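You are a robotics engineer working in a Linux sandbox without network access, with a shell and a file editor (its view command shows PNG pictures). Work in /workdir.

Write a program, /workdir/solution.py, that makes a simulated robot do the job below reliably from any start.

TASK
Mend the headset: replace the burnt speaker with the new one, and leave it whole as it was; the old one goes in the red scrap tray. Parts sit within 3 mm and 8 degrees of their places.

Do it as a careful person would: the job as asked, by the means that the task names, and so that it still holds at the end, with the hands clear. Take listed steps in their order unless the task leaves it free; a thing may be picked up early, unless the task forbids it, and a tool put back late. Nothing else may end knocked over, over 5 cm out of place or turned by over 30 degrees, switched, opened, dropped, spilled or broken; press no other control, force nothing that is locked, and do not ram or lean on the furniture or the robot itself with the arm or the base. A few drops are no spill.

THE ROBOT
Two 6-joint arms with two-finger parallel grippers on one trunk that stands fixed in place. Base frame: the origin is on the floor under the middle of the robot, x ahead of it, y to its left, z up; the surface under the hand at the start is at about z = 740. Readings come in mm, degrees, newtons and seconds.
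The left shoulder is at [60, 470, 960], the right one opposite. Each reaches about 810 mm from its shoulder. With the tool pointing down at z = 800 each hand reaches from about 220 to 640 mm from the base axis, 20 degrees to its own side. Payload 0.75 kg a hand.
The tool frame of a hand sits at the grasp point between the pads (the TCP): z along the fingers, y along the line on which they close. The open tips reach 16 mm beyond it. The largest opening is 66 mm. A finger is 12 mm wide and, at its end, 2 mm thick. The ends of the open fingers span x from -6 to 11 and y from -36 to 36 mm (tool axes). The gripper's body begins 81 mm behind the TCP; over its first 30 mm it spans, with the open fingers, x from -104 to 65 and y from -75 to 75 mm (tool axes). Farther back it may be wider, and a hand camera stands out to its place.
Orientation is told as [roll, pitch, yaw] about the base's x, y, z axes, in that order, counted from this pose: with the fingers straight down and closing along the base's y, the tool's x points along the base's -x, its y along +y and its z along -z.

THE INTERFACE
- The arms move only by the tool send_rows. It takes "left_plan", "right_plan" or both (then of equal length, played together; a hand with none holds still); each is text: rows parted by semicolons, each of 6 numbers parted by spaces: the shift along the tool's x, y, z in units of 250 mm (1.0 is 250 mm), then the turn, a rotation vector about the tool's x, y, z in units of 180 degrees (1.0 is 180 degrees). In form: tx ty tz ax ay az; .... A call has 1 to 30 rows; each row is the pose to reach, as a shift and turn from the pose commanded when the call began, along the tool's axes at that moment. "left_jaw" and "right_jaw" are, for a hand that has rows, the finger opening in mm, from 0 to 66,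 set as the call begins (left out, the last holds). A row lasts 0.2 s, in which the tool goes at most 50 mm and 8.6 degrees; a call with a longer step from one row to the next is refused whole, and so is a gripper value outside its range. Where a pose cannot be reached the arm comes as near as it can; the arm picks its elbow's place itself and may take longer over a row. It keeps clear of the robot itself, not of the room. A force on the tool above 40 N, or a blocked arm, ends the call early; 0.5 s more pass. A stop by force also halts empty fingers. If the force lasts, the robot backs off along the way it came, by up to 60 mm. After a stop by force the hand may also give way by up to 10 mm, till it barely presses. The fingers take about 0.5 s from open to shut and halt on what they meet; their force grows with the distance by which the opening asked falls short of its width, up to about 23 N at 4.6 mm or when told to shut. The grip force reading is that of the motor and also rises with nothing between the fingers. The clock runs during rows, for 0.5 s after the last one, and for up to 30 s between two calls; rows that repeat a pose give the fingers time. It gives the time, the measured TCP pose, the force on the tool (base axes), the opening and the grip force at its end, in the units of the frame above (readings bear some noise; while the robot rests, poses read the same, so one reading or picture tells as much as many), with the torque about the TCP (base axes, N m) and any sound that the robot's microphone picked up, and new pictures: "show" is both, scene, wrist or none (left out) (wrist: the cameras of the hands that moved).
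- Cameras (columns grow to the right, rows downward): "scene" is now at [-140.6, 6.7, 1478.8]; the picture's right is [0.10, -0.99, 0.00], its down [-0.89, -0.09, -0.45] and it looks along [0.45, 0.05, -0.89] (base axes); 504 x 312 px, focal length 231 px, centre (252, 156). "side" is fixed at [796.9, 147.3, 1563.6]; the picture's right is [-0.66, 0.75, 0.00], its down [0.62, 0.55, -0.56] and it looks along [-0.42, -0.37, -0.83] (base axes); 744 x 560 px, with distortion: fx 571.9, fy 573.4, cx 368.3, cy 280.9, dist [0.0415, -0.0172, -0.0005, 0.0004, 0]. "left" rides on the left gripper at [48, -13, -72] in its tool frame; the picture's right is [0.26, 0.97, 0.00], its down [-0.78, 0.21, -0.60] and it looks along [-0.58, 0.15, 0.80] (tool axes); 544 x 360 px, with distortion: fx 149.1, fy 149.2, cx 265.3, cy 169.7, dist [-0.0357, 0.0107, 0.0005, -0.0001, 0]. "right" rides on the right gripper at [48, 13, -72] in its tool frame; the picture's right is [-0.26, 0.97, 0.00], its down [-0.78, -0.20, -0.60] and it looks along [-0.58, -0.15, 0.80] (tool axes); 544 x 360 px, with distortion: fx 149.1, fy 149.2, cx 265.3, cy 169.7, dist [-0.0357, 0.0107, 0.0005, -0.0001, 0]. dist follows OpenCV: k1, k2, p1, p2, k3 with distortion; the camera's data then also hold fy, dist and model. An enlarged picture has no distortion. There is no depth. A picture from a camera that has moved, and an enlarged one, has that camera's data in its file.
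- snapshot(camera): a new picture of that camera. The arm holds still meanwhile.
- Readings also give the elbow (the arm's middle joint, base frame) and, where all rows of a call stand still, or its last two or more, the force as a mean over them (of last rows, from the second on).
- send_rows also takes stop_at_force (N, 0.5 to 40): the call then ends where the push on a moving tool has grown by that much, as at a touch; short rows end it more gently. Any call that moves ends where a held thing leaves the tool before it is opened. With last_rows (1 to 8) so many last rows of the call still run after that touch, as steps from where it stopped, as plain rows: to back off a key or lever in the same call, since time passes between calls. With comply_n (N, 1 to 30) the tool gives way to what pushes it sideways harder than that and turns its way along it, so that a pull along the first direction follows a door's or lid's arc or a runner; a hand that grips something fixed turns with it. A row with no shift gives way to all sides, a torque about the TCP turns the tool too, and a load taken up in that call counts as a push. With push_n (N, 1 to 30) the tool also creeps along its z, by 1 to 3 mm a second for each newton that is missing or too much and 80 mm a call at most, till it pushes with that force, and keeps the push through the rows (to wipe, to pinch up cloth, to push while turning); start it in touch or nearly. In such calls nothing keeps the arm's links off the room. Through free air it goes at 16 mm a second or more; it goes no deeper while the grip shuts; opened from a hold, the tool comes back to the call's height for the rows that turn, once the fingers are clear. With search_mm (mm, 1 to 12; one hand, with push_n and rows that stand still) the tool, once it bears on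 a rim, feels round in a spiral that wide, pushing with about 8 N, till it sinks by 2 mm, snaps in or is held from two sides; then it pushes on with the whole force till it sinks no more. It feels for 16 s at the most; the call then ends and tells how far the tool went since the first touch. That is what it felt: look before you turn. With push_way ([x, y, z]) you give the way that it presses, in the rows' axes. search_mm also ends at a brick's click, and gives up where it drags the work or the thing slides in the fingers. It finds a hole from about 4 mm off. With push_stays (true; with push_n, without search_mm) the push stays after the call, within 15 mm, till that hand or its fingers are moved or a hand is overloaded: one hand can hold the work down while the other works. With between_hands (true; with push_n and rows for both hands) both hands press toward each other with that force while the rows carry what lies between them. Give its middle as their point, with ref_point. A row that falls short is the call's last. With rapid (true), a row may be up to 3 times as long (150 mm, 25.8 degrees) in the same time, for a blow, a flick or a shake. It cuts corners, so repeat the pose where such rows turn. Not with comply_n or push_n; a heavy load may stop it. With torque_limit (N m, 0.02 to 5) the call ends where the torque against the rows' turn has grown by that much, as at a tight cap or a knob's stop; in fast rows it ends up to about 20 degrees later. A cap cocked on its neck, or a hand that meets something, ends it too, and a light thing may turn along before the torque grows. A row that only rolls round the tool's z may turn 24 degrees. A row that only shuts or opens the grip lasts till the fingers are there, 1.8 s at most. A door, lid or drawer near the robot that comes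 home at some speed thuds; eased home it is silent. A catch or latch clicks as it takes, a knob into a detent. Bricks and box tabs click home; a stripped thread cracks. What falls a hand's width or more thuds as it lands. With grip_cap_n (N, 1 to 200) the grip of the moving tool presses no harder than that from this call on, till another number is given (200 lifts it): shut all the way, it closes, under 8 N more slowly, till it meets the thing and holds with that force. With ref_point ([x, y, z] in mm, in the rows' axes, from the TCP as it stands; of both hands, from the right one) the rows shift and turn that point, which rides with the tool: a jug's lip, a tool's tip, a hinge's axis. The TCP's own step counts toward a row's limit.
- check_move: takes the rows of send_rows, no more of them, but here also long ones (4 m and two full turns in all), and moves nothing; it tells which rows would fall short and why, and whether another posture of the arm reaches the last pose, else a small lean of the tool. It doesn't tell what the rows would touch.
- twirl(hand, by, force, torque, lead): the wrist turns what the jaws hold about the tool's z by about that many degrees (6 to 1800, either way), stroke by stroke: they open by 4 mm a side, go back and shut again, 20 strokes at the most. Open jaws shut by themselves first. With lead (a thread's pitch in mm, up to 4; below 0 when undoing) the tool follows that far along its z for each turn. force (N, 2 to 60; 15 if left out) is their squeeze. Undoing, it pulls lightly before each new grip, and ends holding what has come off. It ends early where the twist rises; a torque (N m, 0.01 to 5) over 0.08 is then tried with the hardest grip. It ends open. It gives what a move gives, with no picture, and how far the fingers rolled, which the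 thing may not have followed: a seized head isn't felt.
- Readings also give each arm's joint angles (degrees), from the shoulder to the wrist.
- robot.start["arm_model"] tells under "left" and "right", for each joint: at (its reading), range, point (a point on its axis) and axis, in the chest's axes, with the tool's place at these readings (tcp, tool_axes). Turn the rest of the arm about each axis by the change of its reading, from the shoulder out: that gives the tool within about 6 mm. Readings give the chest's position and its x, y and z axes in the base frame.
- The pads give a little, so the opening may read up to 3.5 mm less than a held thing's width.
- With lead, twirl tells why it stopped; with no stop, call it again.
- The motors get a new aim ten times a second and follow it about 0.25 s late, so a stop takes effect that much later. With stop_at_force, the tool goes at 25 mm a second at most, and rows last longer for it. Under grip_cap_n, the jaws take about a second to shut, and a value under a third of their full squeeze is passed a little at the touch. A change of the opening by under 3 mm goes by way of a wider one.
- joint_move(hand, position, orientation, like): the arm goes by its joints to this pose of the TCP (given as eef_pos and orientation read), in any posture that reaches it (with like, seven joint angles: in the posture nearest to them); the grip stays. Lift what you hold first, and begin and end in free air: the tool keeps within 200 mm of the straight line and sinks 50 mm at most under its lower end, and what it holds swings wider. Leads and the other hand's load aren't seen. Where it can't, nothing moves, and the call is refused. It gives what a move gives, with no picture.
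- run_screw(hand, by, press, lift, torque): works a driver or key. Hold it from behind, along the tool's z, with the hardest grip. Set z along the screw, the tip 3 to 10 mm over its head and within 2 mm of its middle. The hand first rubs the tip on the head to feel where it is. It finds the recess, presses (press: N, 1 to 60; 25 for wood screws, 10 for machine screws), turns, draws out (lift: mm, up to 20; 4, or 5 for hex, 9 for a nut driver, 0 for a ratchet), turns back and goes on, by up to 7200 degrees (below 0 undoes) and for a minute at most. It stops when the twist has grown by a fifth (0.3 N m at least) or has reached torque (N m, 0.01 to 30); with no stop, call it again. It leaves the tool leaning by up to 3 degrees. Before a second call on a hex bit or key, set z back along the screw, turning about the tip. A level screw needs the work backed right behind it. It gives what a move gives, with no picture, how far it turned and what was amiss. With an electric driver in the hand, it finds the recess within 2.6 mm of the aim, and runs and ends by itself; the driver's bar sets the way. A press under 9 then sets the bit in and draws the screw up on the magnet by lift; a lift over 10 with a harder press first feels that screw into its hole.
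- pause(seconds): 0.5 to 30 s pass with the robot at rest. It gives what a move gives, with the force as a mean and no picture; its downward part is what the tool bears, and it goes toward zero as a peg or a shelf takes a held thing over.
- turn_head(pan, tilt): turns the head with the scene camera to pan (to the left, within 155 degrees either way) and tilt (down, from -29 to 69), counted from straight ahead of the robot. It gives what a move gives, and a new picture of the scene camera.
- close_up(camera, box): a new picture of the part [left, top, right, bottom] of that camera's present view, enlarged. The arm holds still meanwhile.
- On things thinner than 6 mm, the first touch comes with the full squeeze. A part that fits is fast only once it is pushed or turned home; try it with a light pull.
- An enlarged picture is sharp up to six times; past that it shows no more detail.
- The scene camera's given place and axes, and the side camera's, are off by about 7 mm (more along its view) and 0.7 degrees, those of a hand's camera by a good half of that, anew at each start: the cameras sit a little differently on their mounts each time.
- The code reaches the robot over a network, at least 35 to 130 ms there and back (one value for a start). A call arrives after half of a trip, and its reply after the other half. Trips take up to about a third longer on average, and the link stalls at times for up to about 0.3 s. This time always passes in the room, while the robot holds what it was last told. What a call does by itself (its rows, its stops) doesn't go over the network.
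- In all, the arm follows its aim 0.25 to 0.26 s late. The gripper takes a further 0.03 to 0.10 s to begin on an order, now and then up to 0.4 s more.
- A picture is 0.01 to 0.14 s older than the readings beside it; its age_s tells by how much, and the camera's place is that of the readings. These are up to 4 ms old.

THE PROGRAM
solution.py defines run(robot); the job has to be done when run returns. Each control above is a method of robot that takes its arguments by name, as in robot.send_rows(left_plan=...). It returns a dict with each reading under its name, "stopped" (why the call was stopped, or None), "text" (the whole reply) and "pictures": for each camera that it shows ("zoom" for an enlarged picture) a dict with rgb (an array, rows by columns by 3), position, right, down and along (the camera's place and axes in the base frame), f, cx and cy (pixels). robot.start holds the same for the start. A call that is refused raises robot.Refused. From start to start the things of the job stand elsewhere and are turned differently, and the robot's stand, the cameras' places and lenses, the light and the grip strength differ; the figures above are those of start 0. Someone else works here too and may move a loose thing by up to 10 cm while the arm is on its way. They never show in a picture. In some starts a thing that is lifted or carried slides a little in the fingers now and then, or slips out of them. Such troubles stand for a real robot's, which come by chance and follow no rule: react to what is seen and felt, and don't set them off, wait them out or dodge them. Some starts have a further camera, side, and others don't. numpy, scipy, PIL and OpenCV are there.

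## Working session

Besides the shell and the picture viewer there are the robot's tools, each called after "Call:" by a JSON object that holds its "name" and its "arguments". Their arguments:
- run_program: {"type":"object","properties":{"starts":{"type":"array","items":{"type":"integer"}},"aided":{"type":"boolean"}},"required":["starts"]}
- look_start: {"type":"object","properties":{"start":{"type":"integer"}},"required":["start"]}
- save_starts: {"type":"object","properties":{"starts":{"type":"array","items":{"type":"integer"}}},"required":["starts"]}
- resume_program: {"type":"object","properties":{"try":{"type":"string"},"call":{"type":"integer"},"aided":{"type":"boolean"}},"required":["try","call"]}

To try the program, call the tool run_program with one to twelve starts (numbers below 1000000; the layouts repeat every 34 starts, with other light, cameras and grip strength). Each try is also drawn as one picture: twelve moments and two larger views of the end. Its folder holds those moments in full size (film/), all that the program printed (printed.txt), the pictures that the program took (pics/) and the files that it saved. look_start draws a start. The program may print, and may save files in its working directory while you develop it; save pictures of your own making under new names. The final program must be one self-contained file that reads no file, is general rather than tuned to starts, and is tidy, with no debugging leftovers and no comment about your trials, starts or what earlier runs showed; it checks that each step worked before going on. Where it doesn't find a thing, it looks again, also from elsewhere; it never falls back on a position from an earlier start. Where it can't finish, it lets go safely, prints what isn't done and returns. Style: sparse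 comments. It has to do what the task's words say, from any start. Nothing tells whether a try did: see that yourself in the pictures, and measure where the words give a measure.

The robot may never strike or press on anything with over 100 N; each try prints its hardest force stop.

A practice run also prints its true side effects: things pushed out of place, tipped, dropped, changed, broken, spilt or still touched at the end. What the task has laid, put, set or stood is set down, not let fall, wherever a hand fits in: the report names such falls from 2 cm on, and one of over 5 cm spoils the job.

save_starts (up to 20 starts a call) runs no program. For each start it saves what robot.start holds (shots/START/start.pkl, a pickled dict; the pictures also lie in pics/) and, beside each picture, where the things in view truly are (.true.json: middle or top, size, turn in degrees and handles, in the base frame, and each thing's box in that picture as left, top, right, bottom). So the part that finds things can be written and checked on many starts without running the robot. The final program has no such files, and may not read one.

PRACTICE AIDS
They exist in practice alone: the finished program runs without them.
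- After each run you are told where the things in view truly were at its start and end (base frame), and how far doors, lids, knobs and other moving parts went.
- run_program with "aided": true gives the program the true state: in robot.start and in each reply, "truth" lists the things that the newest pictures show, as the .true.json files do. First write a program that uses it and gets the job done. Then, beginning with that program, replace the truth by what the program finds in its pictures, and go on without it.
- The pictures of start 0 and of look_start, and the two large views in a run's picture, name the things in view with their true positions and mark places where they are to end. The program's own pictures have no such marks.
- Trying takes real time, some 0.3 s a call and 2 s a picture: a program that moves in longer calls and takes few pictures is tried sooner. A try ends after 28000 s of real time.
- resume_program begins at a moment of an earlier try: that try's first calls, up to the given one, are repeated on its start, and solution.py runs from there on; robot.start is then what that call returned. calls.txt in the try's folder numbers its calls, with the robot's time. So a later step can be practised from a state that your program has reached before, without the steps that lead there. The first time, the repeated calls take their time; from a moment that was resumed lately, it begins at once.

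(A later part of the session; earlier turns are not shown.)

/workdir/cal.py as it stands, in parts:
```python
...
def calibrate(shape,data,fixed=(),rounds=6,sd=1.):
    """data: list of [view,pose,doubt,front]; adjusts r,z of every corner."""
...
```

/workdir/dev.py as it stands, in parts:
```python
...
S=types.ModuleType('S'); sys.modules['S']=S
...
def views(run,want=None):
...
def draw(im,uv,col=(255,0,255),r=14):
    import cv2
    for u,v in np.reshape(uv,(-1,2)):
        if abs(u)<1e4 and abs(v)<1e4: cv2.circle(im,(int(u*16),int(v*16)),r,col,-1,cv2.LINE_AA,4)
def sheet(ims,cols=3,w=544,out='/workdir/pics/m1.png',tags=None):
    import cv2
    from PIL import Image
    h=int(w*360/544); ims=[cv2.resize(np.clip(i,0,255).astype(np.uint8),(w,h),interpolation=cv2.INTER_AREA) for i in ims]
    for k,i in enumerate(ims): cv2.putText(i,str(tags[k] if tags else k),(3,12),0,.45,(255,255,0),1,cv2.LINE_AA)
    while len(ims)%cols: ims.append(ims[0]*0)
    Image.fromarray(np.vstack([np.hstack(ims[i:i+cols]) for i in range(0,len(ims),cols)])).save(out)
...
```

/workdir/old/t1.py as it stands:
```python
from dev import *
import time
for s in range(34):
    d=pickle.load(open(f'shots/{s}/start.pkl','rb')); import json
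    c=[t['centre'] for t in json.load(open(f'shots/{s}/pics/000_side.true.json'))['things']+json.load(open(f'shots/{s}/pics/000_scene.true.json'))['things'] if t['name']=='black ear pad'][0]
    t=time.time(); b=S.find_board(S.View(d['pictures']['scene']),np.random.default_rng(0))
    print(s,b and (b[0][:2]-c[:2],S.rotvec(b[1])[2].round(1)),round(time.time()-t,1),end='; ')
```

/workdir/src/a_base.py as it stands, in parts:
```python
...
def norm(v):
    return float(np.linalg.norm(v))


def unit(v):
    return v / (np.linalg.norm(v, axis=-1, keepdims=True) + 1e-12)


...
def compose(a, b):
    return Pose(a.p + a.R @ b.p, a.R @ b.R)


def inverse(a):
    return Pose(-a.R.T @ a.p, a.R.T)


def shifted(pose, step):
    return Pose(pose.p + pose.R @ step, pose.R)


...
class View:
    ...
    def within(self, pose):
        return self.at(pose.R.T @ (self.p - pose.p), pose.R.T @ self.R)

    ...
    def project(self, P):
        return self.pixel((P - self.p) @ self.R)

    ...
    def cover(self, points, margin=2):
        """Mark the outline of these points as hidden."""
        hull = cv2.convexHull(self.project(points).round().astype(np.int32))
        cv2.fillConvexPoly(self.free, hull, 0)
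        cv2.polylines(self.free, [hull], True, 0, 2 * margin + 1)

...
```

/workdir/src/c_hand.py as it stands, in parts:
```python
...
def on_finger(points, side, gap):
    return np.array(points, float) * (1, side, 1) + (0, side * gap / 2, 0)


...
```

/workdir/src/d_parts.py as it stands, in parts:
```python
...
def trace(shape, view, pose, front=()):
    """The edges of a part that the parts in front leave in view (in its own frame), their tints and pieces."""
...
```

View /workdir/pics/m1.png

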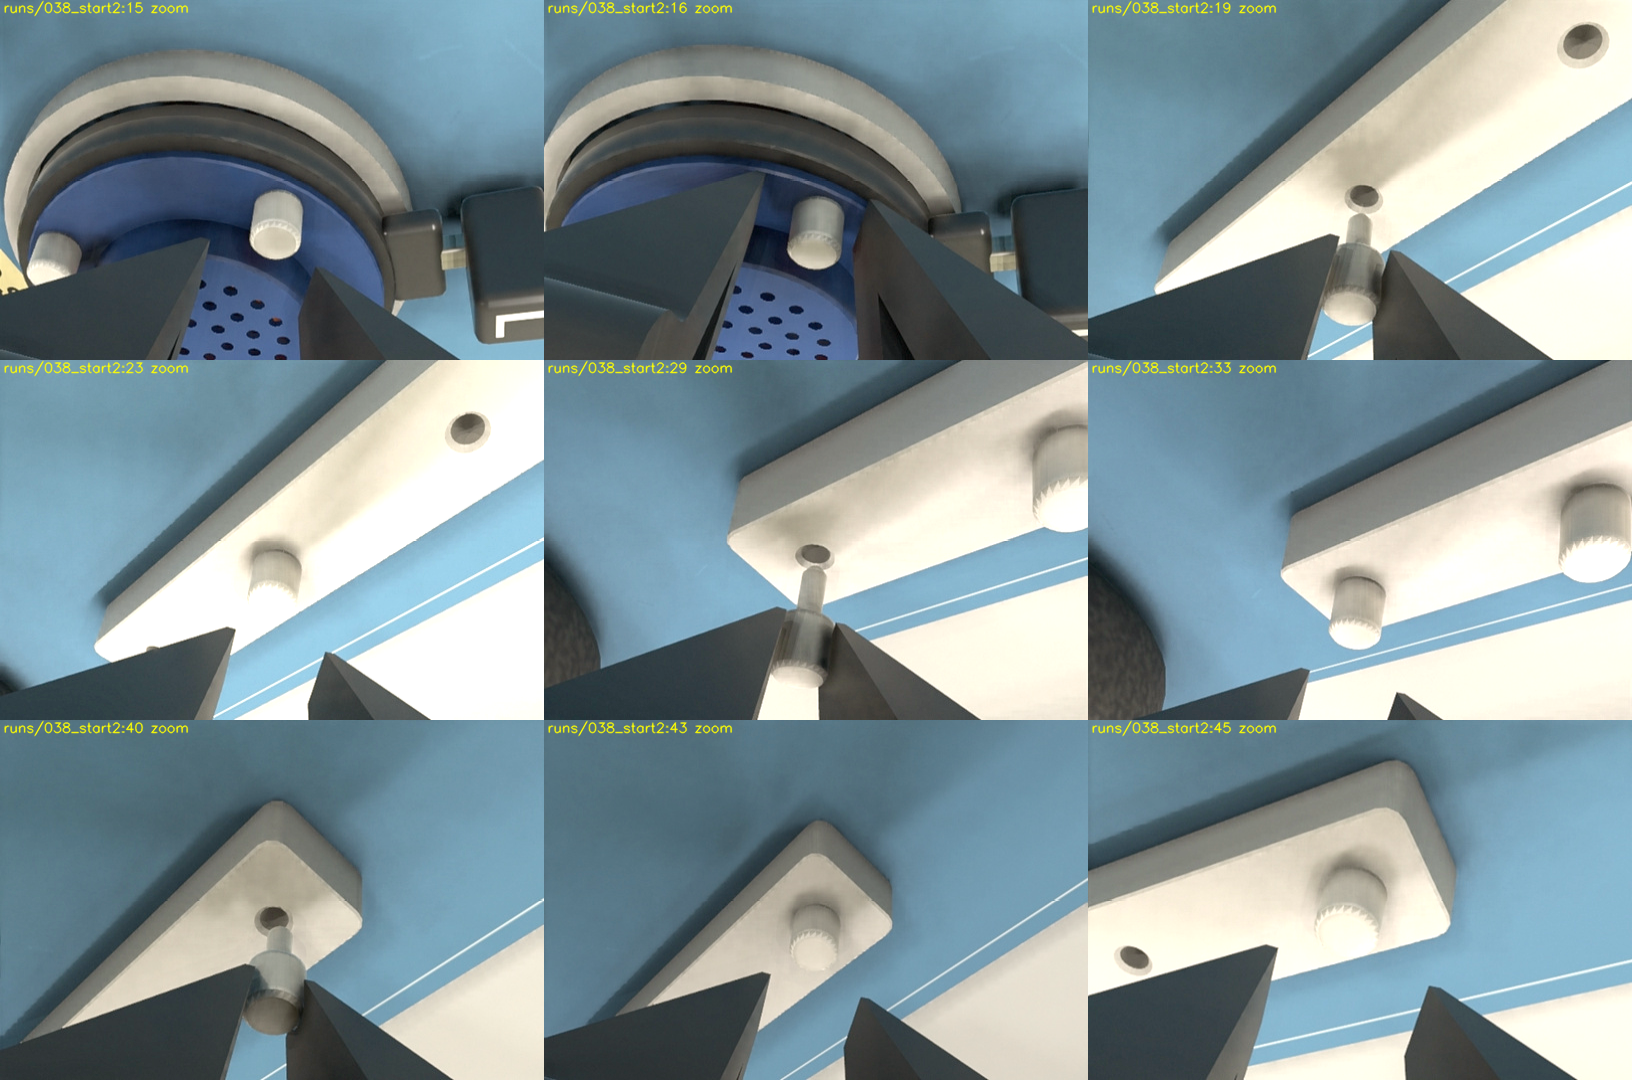

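```bash
cd /workdir; cat > ov.py <<'E'
"""ov.py COLS W HALF run:idx,idx  -> crops round the last fit of the named shape with overlay"""
from dev import *
import cv2
cols=int(sys.argv[1]); w=int(sys.argv[2]); name=sys.argv[3]; half=int(sys.argv[4]); ims=[];tags=[]
for a in sys.argv[5:]:
    r,ks=a.split(':'); ks=[int(k) for k in ks.split(',')]
    for d in views(r,lambda d:d['k'] in ks):
        v=d['view']; im=(255*(v.rgb.clip(0,255)/255)**.8).astype(np.uint8)
        fits=[f for f in d['fits'] if name=='all' or f[0].startswith(name)]
        c=v.project(fits[0][1].p) if half and fits else v.size/2
        hw=half or v.size[0]/2; z=w/2/hw
        M=np.array([[z,0,w/2-z*c[0]],[0,z,w*180/544-z*c[1]]]); im=cv2.warpAffine(im,M,(w,int(w*360/544)),flags=cv2.INTER_CUBIC)
        if name=='PIN': v.free[:]=1
        for f,col in zip(fits,[(0,255,0),(255,0,255),(255,255,0),(0,255,255)]*3):
            e=S.trace(eval('S.'+f[0]),v,f[1])[0]
            if len(e): draw(im,v.project(e[:,0]@f[1].R.T+f[1].p)@M[:,:2].T+M[:,2],col,16)
        ims.append(im); tags.append(f"{r[-10:]}:{d['k']} "+' '.join('%.2f'%f[2] for f in fits))
sheet(ims,cols,w,tags=tags)
E
sed -n 150,192p runs/038_start5/dev.txt | cut -c1-140; python3 ov.py 3 544 PIN 130 runs/038_start5:17,18,19,20,21,23 runs/038_start2:18,28,38
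```

```text
 115.8   work -> True
 116.7   l go [24.7 23.1 807.9] miss [-0.1 -0.3 -1.0]  
 116.7  INSERT
 118.4   l go [133.6 97.0 806.8] miss [0.3 0.1 -0.1]  
 119.3   l go [133.6 97.0 792.5] miss [-0.2 0.1 1.2]  
 119.3   look #17 (94, 112) jump [1.2 -0.7 1.6]
 119.3   zoom #18 call 105
 119.3     fit PIN [135.5 95.1 790.3] t[-1.1 1.9] y66.5 d [-0.6 -0.4 0.7] q0.75
 119.3     fit PIN [137.0 93.7 788.4] t[3.9 6.7] y66.3 d [-1.8 -0.1 3.2] q0.71
 119.3   held True [-0.1 -0.2 4.9] [135.5 95.1 790.3] t[-1.1 1.9] y66.5 TRUE [136 96 787] t3 y-22.0
 119.3     fit RACK_TOP [133.5 116.0 765.9] t[-0.2 0.0] y-0.0 d [-0.9 -0.3 2.6] q0.83
 121.1   l go [132.3 97.5 782.7] miss [-0.8 0.1 -1.5]  
 122.0   l go [132.3 97.5 782.7] miss [-0.5 0.9 -0.9]  
 122.8   l go [132.3 97.5 782.7] miss [-0.4 0.4 -0.3]  
 122.8   zoom #19 call 109
 122.8     fit PIN [134.2 96.2 777.4] t[1.2 2.0] y66.5 d [-0.5 0.2 0.6] q0.59
 122.8     fit PIN [135.2 95.3 776.2] t[3.9 4.2] y66.6 d [-1.3 0.3 2.2] q0.71
 122.8   held True [-1.4 0.1 7.1] [135.2 95.3 776.2] t[3.9 4.2] y66.6 TRUE [134 98 775] t1 y-22.0
 122.8     fit RACK_TOP [133.5 116.3 766.2] t[-0.0 0.1] y-0.0 d [0.0 0.3 0.3] q0.84
 124.3   l go [130.3 99.5 784.1] miss [1.6 -0.8 1.8]  
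 125.2   l go [130.3 99.5 784.1] miss [0.7 -0.1 1.5]  
 126.2   l go [130.3 99.5 784.1] miss [-0.9 -0.6 0.4]  
 126.2   zoom #20 call 113
 126.2     fit PIN [134.0 95.4 778.0] t[0.7 1.0] y66.6 d [-0.5 0.1 1.2] q0.65
 126.2     fit PIN [134.9 94.6 777.3] t[0.5 0.9] y66.6 d [-1.2 0.3 2.4] q0.69
 126.2   held True [-1.9 0.2 8.3] [134.0 95.4 778.0] t[0.7 1.0] y66.6 TRUE [132 98 777] t5 y-22.0
 126.2     fit RACK_TOP [133.5 116.4 765.9] t[0.1 0.0] y0.2 d [0.0 0.1 -0.3] q0.76
 127.7   l go [129.5 100.2 784.5] miss [-0.9 -0.4 -0.9]  
 128.6   l go [129.5 100.2 784.5] miss [0.2 0.5 0.4]  
 129.5   l go [129.5 100.2 784.5] miss [-0.4 -0.3 0.5]  
 129.5   zoom #21 call 117
 129.5     fit PIN [134.6 95.9 777.8] t[-0.6 0.0] y66.4 d [-0.5 0.2 0.7] q0.60
 129.5     fit PIN [135.3 95.3 777.1] t[-0.3 0.1] y66.5 d [-1.0 0.3 1.8] q0.63
 129.5   held True [-2.4 0.4 9.0] [134.6 95.9 777.8] t[-0.6 0.0] y66.4 TRUE [132 99 778] t7 y-22.0
 129.5     fit RACK_TOP [133.4 116.6 765.7] t[0.2 0.1] y0.2 d [-0.1 0.2 -0.2] q0.76
 131.0   l go [128.8 100.9 784.7] miss [1.1 -0.0 1.4]  
 131.9   l go [128.8 100.9 784.7] miss [0.1 0.4 -1.3]  
 132.8   l go [128.8 100.9 784.7] miss [-0.3 -0.1 0.5]  
 133.7   l go [128.8 100.9 781.8] miss [-0.8 -0.2 -0.2] f0.0 
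 134.6   l go [128.8 100.9 778.4] miss [0.5 -0.5 1.3] f0.0 
 135.4   l go [128.8 100.9 775.0] miss [1.8 -1.6 4.3] f0.0 
 135.4   lowered, short 7.7
 137.2   l go [128.8 100.9 784.7] miss [0.2 -0.7 0.7]  
```

View /workdir/pics/m1.png

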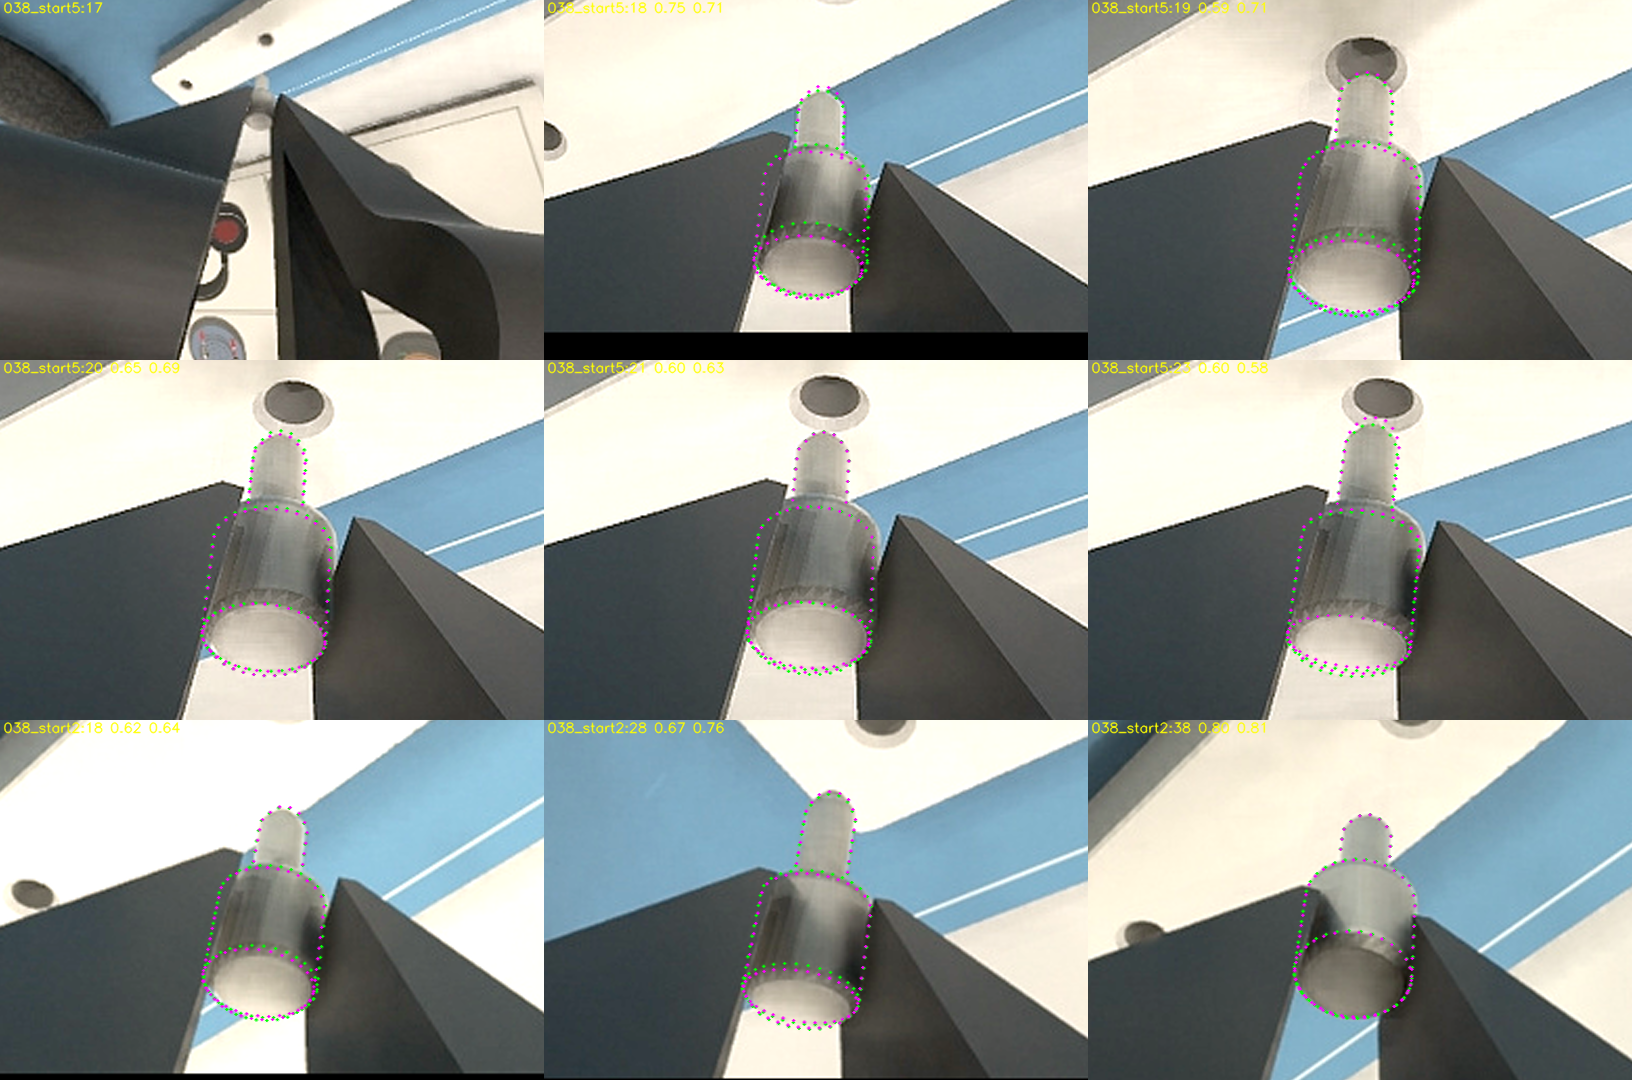

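```bash
cd /workdir; cat cal.py; cat t1.py | head -60
```

```text
from t1 import *
def calibrate(shape,data,fixed=(),rounds=6,sd=1.):
    """data: list of [view,pose,doubt,front]; adjusts r,z of every corner."""
    shape=list(shape)
    for it in range(rounds):
        idx={}
        for i,pc in enumerate(shape):
            for j in range(len(pc.profile) if isinstance(pc,Solid) else 1): idx[i,j]=2*len(idx)
        m=2*len(idx); N=m+6*len(data); H=np.zeros((N,N)); g=np.zeros(N)
        for k,dd in enumerate(data):
            v,pose,doubt,front=dd
            e,t,num=trace(shape,v,pose,front); loc=v.within(pose); uv,n=loc.normals(e); sc=v.scale(pose.p)
            span=max(2,sc*(1.5 if it<2 else .7))
            seen,drop=find_steps(v.tones(0),uv,n,span,1.,t); r=((uv-seen)*n).sum(1)
            w=(drop>.06)/(1+(r/(span/3))**2)/4
            _,J=jacobian(lambda x:(v.within(moved(pose,x)).project(e[:,0])*n).sum(1),np.zeros(6))
            A=np.zeros((len(e),N)); A[:,m+6*k:m+6*k+6]=J
            dz=((loc.project(e[:,0]+.01*UP)-uv)*n).sum(1)*100
            for a in range(len(e)):
                pc=shape[num[a]]; P=e[a,0]
                if isinstance(pc,Solid):
                    rad=unit(P*(1,1,0)); d=np.linalg.norm(np.array(pc.profile)-(norm(P[:2]),P[2]),axis=1); j=d.argmin()
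                else: rad=e[a,2]; j=0
                A[a,idx[num[a],j]]=(loc.project(P+.01*rad)-uv[a])@n[a]*100; A[a,idx[num[a],j]+1]=dz[a]
            H+=A.T*w@A; g+=A.T*w@r; s=slice(m+6*k,m+6*k+6); H[s,s]+=np.diag(vec(*doubt)**-2.)
        pr=np.full(m,sd**-2)
        for (i,j,c) in fixed: pr[idx[i,j]+c]=1e6
        H[:m,:m]+=np.diag(pr); x=-np.linalg.solve(H,g)
        for i,pc in enumerate(shape):
            if isinstance(pc,Solid): shape[i]=pc._replace(profile=[tuple(np.add(c,x[idx[i,j]:idx[i,j]+2])) for j,c in enumerate(pc.profile)])
            else: shape[i]=pc._replace(radius=pc.radius+x[idx[i,0]],z=pc.z+x[idx[i,0]+1])
        for k,dd in enumerate(data): dd[1]=moved(dd[1],x[m+6*k:m+6*k+6])
    for pc in shape: print('  ',np.round(pc.profile,2).tolist() if isinstance(pc,Solid) else ('circ',round(pc.radius,2),round(pc.z,2)))
    return shape
if __name__=='__main__':
  ims=[];tags=[]
  for name in sys.argv[1:]:
    sh=getattr(S,name); data=[]; db=(3,3,2,3,3,5 if name in('PLATE','CUP') else .1)
    for c in CASES[name]:
        d=get(c[0]); v=d['view']; pose,q=fit(sh,v,guess(c,d),db); data.append([v,pose,db,()])
    fx=dict(PLATE=[(0,0,1)],CUP=[(0,0,1)],SCREEN=[(0,0,0),(0,0,1)],GASKET=[(0,0,0),(0,0,1)],SPEAKER=[(2,1,0),(1,0,1)],PAD=[(0,0,0),(0,0,1)])[name]
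    print(name); sh=calibrate(sh,data,fx)
    for c,dd in zip(CASES[name],data):
        t=time.time(); g=guess(c,get(c[0])); t=time.time(); pose,q=fit(sh,dd[0],g,db)
        print(c[0],F(g.p),PS(pose),'q%.2f'%q,'%.2fs'%(time.time()-t)); ims.append(overlay(dd[0],sh,pose)); tags.append(c[0])
  sheet(ims,4,480,tags=tags)
from dev import *
from S import *
import time
I=np.eye(3)
def get(a):
    r,k=a.split(':'); return views(r,lambda d:d['k']==int(k))[0]
def inhand(d,off): p,R=d['pose']; return p+off
CASES=dict(
 PLATE=[('024:1',(0,0,775)),('024:9',(-47,99,757)),('027:17',(0,0,775)),('023:15',(0,0,775)),('023:1',(0,0,775)),('023:8',(0,0,775)),('010:22',(0,0,773)),('024:7',None,0),('024:3',None,0),('027:14',None,0),('031:4',(0,0,775)),('028:16',(0,0,775))],
 SCREEN=[('010:7',(0,0,777)),('010:10',(0,0,777)),('010:17',None,2),('032:1',None,1),('032:3',None,1),('032:6',(0,0,779))],
 GASKET=[('024:11',(0,0,776)),('024:13',(0,0,776)),('025:1',None,1),('025:7',(37,103,754.5)),('027:8',None,1),('027:11',(0,0,776))],
 SPEAKER=[('025:9',(0,0,770)),('025:11',None,-2),('027:2',None,0),('027:3',None,0),('027:5',(0,0,770)),('025:13',None,-2)],
 CUP=[('026:4',(0,0,769)),('026:7',(0,0,769)),('026:10',(0,0,769)),('026:5',(0,0,769))],
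 PAD=[('033:1',(0,0,785)),('010:2',None,-4,1),('032:8',None,-2,-1),('032:10',None,-2,-1),('010:0',(0,0,780)),('010:1',(0,0,780)),('026:0',(39,190,764)),('025:2',(39,190,764))])
def guess(c,d):
    if c[1] is not None: return Pose(vec(*c[1]),I)
    p,R=d['pose']; q=p+UP*c[2]
    if len(c)>3: q=q+unit(R[:,1]*(1,1,0))*36*c[3]
    return Pose(q,I)
if __name__=='__main__':
  ims=[];tags=[]
  for name in sys.argv[1:]:
    for c in CASES[name]:
        d=get(c[0]); v=d['view']; g=guess(c,d); t=time.time()
        pose,q=fit(getattr(S,name),v,g,(3,3,2,3,3,5 if name in('PLATE','CUP') else .1))
        print(name,c[0],F(g.p),PS(pose),'q%.2f'%q,'%.2fs'%(time.time()-t))
        ims.append(overlay(v,getattr(S,name),pose)); tags.append(c[0])
  sheet(ims,4,480,tags=tags)
```

```bash
cd /workdir; cat > t2.py <<'E'
from cal import *
HELD=[Circles(3.8,3.4),Circles(4.46,2.6),Solid([(3.8,3.4),(4.47,2.57),(4.38,-5.7)]),Solid([(2.1,-6),(2.03,-14),(1.37,-15.25)])]
groups=[('runs/038_start2',[18,19,20,21]),('runs/038_start2',[28,29,30,31]),('runs/038_start2',[38,39,40,41]),('runs/038_start5',[18,19,20,21,22,23,25,27,30,33])]
data=[];meta=[]
for r,ks in groups:
    G=None
    for d in views(r,lambda d:d['k'] in ks):
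        if not d['fits']: continue
        v=d['view']; hand=d['pose']
        if G is None:
            held=compose(inverse(hand),d['fits'][0][3]); z=held.R[:,2]; x=unit(np.cross((0,1,0),z))
            G=Pose(shifted(held,6*UP).p*(1,0,1),np.c_[x,np.cross(z,x),z]); print('held',F(held.p),F(G.p))
        loc=v.within(hand); loc.free=np.ones_like(loc.free)
        for hull in FINGER: loc.cover(on_finger(hull,np.sign(loc.p[1]),d['gap']),1)
        loc=loc.within(G); db=(.15,.4,2,1,5,.1)
        pose,q=fit(HELD,loc,Pose(np.zeros(3),I),db); data.append([loc,pose,db,()]); meta.append((d,G))
def report(shape):
    ims=[]
    for dd,(d,G) in zip(data,meta):
        pose,q=fit(shape,dd[0],Pose(np.zeros(3),I),dd[2]); W=shifted(compose(d['pose'],compose(G,pose)),-6*UP)
        T=min((t for t in d['truth'] if 'pin' in t[0]),key=lambda t:norm(t[1]-W.p))
        print(d['k'],PS(pose),'q%.2f'%q,PS(W),'true',F(T[1],0),T[2],'err',F(W.p-T[1]))
        v=dd[0]; c=v.project(pose.p-5*UP); z=2.2; M=np.array([[z,0,272-z*c[0]],[0,z,180-z*c[1]]])
        im=cv2.warpAffine((255*(v.rgb.clip(0,255)/255)**.8).astype(np.uint8),M,(544,360),flags=cv2.INTER_CUBIC)
        e=trace(shape,v,pose)[0]; draw(im,v.project(e[:,0]@pose.R.T+pose.p)@M[:,:2].T+M[:,2],(0,255,0),16); ims.append(im)
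    sheet([ims[i] for i in (0,2,4,6,8,12,13,16,18)],3,544)
report(HELD)
sh=calibrate(HELD,data,[(0,0,1)])
report(sh)
E
python3 t2.py
```

```text
held [0.3 -0.2 4.5] [-1.8 -0.0 -1.2]
held [1.5 0.3 3.0] [-0.9 0.0 -2.5]
held [4.1 -0.5 3.0] [2.5 -0.0 -2.8]
held [0.4 0.2 4.1] [-1.6 0.0 -1.5]
18 [0.1 -0.1 0.6] t[0.9 -0.8] y-0.0 q0.82 [134.6 97.1 790.2] t[-0.2 -1.3] y-60.1 true [135 97 787] 0 err [-0.4 0.1 3.2]
19 [0.1 -0.0 0.7] t[0.2 -1.0] y0.0 q0.84 [133.4 97.2 779.6] t[-3.0 -0.8] y-59.9 true [134 97 776] 2 err [-0.6 0.2 3.6]
20 [0.1 -0.0 0.7] t[-0.2 -0.7] y-0.0 q0.86 [132.8 98.1 779.0] t[-2.0 -0.4] y-59.9 true [134 98 776] 1 err [-1.2 0.1 3.0]
21 [0.1 -0.0 0.6] t[-0.0 -0.5] y-0.0 q0.80 [132.4 98.5 779.3] t[-3.3 -0.7] y-60.2 true [133 98 776] 3 err [-0.6 0.5 3.3]
28 [0.1 0.0 -0.3] t[-0.1 8.0] y0.0 q0.82 [130.3 55.5 788.3] t[6.8 5.8] y-50.4 true [131 55 785] 10 err [-0.7 0.5 3.3]
29 [0.1 -0.0 -0.2] t[-0.4 10.3] y0.0 q0.71 [133.2 56.9 777.7] t[3.2 2.5] y-50.6 true [134 57 775] 5 err [-0.8 -0.1 2.7]
30 [0.1 0.0 -0.3] t[0.1 10.2] y0.0 q0.66 [135.1 55.8 779.6] t[-0.1 -1.2] y-50.1 true [136 56 777] 1 err [-0.9 -0.2 2.6]
31 [0.1 0.0 -0.3] t[0.0 10.3] y0.0 q0.66 [133.2 56.2 777.8] t[-0.6 -1.9] y-50.0 true [135 57 775] 1 err [-1.8 -0.8 2.8]
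38 [0.2 -0.1 0.2] t[0.7 -1.1] y-0.0 q0.90 [132.1 174.4 789.9] t[0.2 -2.3] y-61.2 true [133 173 786] 1 err [-0.9 1.4 3.9]
39 [0.2 -0.1 0.2] t[0.1 -0.5] y-0.0 q0.81 [133.1 178.5 779.8] t[0.1 -0.2] y-61.1 true [134 177 776] 1 err [-0.9 1.5 3.8]
40 [0.2 -0.1 0.2] t[0.1 -0.9] y-0.0 q0.88 [133.6 180.3 780.1] t[-0.8 -0.4] y-60.6 true [134 179 776] 1 err [-0.4 1.3 4.1]
41 [0.2 -0.1 0.2] t[-0.2 -0.1] y-0.0 q0.79 [133.4 178.8 780.1] t[-0.4 -0.4] y-60.6 true [134 178 776] 0 err [-0.6 0.8 4.1]
18 [0.1 -0.2 0.2] t[-1.8 0.4] y0.0 q0.91 [134.8 95.5 791.0] t[-1.1 1.2] y-49.3 true [136 96 787] 3 err [-1.2 -0.5 4.0]
19 [0.1 -0.1 0.3] t[-1.8 0.4] y-0.0 q0.79 [133.0 97.2 778.6] t[-0.2 -0.5] y-49.2 true [134 98 775] 1 err [-1.0 -0.8 3.6]
20 [0.1 -0.2 0.2] t[-1.6 0.1] y-0.0 q0.82 [130.9 97.9 780.9] t[-4.4 -4.9] y-49.2 true [132 98 777] 5 err [-1.1 -0.1 3.9]
21 [0.1 -0.1 0.2] t[-1.9 0.1] y-0.0 q0.78 [130.8 98.9 781.0] t[-5.5 -5.9] y-49.3 true [132 99 778] 7 err [-1.2 -0.1 3.0]
22 [0.1 -0.1 0.3] t[-1.3 6.1] y0.0 q0.66 [129.8 99.9 781.6] t[0.4 -2.5] y-49.1 true [131 100 778] 1 err [-1.2 -0.1 3.6]
23 [0.1 -0.1 0.2] t[-1.1 6.0] y0.0 q0.70 [130.5 98.3 780.5] t[-3.0 -4.0] y-48.6 true [131 99 777] 3 err [-0.5 -0.7 3.5]
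25 [0.0 -0.1 0.4] t[-1.0 6.3] y0.0 q0.88 [131.4 97.3 783.0] t[-5.4 -6.8] y-48.5 true [132 98 779] 7 err [-0.6 -0.7 4.0]
27 [0.0 -0.1 0.5] t[-0.7 6.1] y0.0 q0.71 [130.0 100.1 780.4] t[-5.4 -7.2] y-49.0 true [131 101 777] 7 err [-1.0 -0.9 3.4]
30 [0.1 -0.1 0.2] t[-0.5 9.3] y0.0 q0.86 [130.8 99.4 780.3] t[-5.8 -6.8] y-48.9 true [132 101 777] 7 err [-1.2 -1.6 3.3]
   ('circ', np.float64(3.82), np.float64(3.4))
   ('circ', np.float64(3.82), np.float64(3.4))
   [[3.86, 3.35], [3.64, 3.03], [4.41, -5.28]]
   [[1.93, -6.06], [1.84, -13.8], [0.87, -15.17]]
18 [0.0 -0.0 0.5] t[0.5 1.1] y-0.0 q0.92 [134.5 97.3 790.1] t[1.2 -0.0] y-60.1 true [135 97 787] 0 err [-0.5 0.3 3.1]
19 [0.0 -0.0 0.6] t[0.0 0.8] y0.0 q0.98 [133.2 97.4 779.4] t[-1.6 0.3] y-59.9 true [134 97 776] 2 err [-0.8 0.4 3.4]
20 [0.0 -0.0 0.6] t[0.0 1.0] y-0.0 q0.91 [132.7 98.3 778.9] t[-0.4 0.2] y-59.9 true [134 98 776] 1 err [-1.3 0.3 2.9]
21 [0.0 -0.0 0.6] t[0.0 1.1] y-0.0 q0.97 [132.3 98.7 779.2] t[-2.0 -0.0] y-60.2 true [133 98 776] 3 err [-0.7 0.7 3.2]
28 [-0.0 0.1 -0.5] t[-0.6 10.1] y0.0 q0.91 [130.1 55.7 788.2] t[8.1 7.5] y-50.4 true [131 55 785] 10 err [-0.9 0.7 3.2]
29 [-0.0 0.0 -0.5] t[-0.5 12.8] y0.0 q0.83 [133.0 57.1 777.5] t[5.1 4.2] y-50.6 true [134 57 775] 5 err [-1.0 0.1 2.5]
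30 [0.0 -0.0 -0.6] t[0.2 4.5] y-0.0 q0.55 [135.4 55.3 779.3] t[-4.3 -4.9] y-50.1 true [136 56 777] 1 err [-0.6 -0.7 2.3]
31 [0.0 0.0 -0.5] t[-0.6 12.7] y0.0 q0.77 [133.0 56.4 777.6] t[0.8 0.1] y-50.0 true [135 57 775] 1 err [-2.0 -0.6 2.6]
38 [0.1 -0.1 0.1] t[0.2 1.1] y-0.0 q0.91 [131.9 174.6 789.9] t[1.9 -0.8] y-61.2 true [133 173 786] 1 err [-1.1 1.6 3.9]
39 [0.1 -0.1 0.2] t[0.2 0.8] y-0.0 q0.89 [132.9 178.7 779.8] t[1.3 0.3] y-61.1 true [134 177 776] 1 err [-1.1 1.7 3.8]
40 [0.1 -0.1 0.1] t[-0.1 0.9] y-0.0 q0.94 [133.5 180.5 780.0] t[0.5 0.7] y-60.6 true [134 179 776] 1 err [-0.5 1.5 4.0]
41 [0.1 -0.1 0.2] t[-0.2 1.4] y-0.0 q0.91 [133.3 179.0 780.1] t[0.9 0.4] y-60.6 true [134 178 776] 0 err [-0.7 1.0 4.1]
18 [-0.0 -0.1 0.2] t[-2.2 2.6] y0.0 q0.92 [134.7 95.8 791.0] t[0.3 3.0] y-49.3 true [136 96 787] 3 err [-1.3 -0.2 4.0]
19 [-0.0 -0.1 0.2] t[-2.5 2.1] y0.0 q0.90 [132.8 97.3 778.5] t[0.7 1.1] y-49.2 true [134 98 775] 1 err [-1.2 -0.7 3.5]
20 [0.0 -0.1 0.2] t[-2.5 2.2] y0.0 q0.90 [130.7 98.1 780.8] t[-3.5 -2.9] y-49.2 true [132 98 777] 5 err [-1.3 0.1 3.8]
21 [0.1 -0.1 0.1] t[-2.5 2.1] y0.0 q0.83 [130.7 99.1 780.9] t[-4.3 -4.0] y-49.3 true [132 99 778] 7 err [-1.3 0.1 2.9]
22 [0.0 -0.0 0.2] t[-2.0 8.1] y0.0 q0.73 [129.7 100.0 781.5] t[1.4 -0.7] y-49.1 true [131 100 778] 1 err [-1.3 0.0 3.5]
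23 [0.0 -0.1 0.2] t[-1.9 8.0] y0.0 q0.81 [130.2 98.5 780.4] t[-2.0 -2.1] y-48.7 true [131 99 777] 3 err [-0.8 -0.5 3.4]
25 [-0.0 0.0 0.2] t[-1.7 8.2] y0.0 q0.95 [131.3 97.5 782.7] t[-4.4 -5.0] y-48.6 true [132 98 779] 7 err [-0.7 -0.5 3.7]
27 [-0.0 -0.0 0.3] t[-1.7 7.8] y0.0 q0.80 [129.9 100.2 780.2] t[-4.7 -5.4] y-49.1 true [131 101 777] 7 err [-1.1 -0.8 3.2]
30 [0.0 0.0 0.2] t[-1.4 11.6] y0.0 q0.97 [130.5 99.6 780.2] t[-4.7 -4.7] y-49.0 true [132 101 777] 7 err [-1.5 -1.4 3.2]
```

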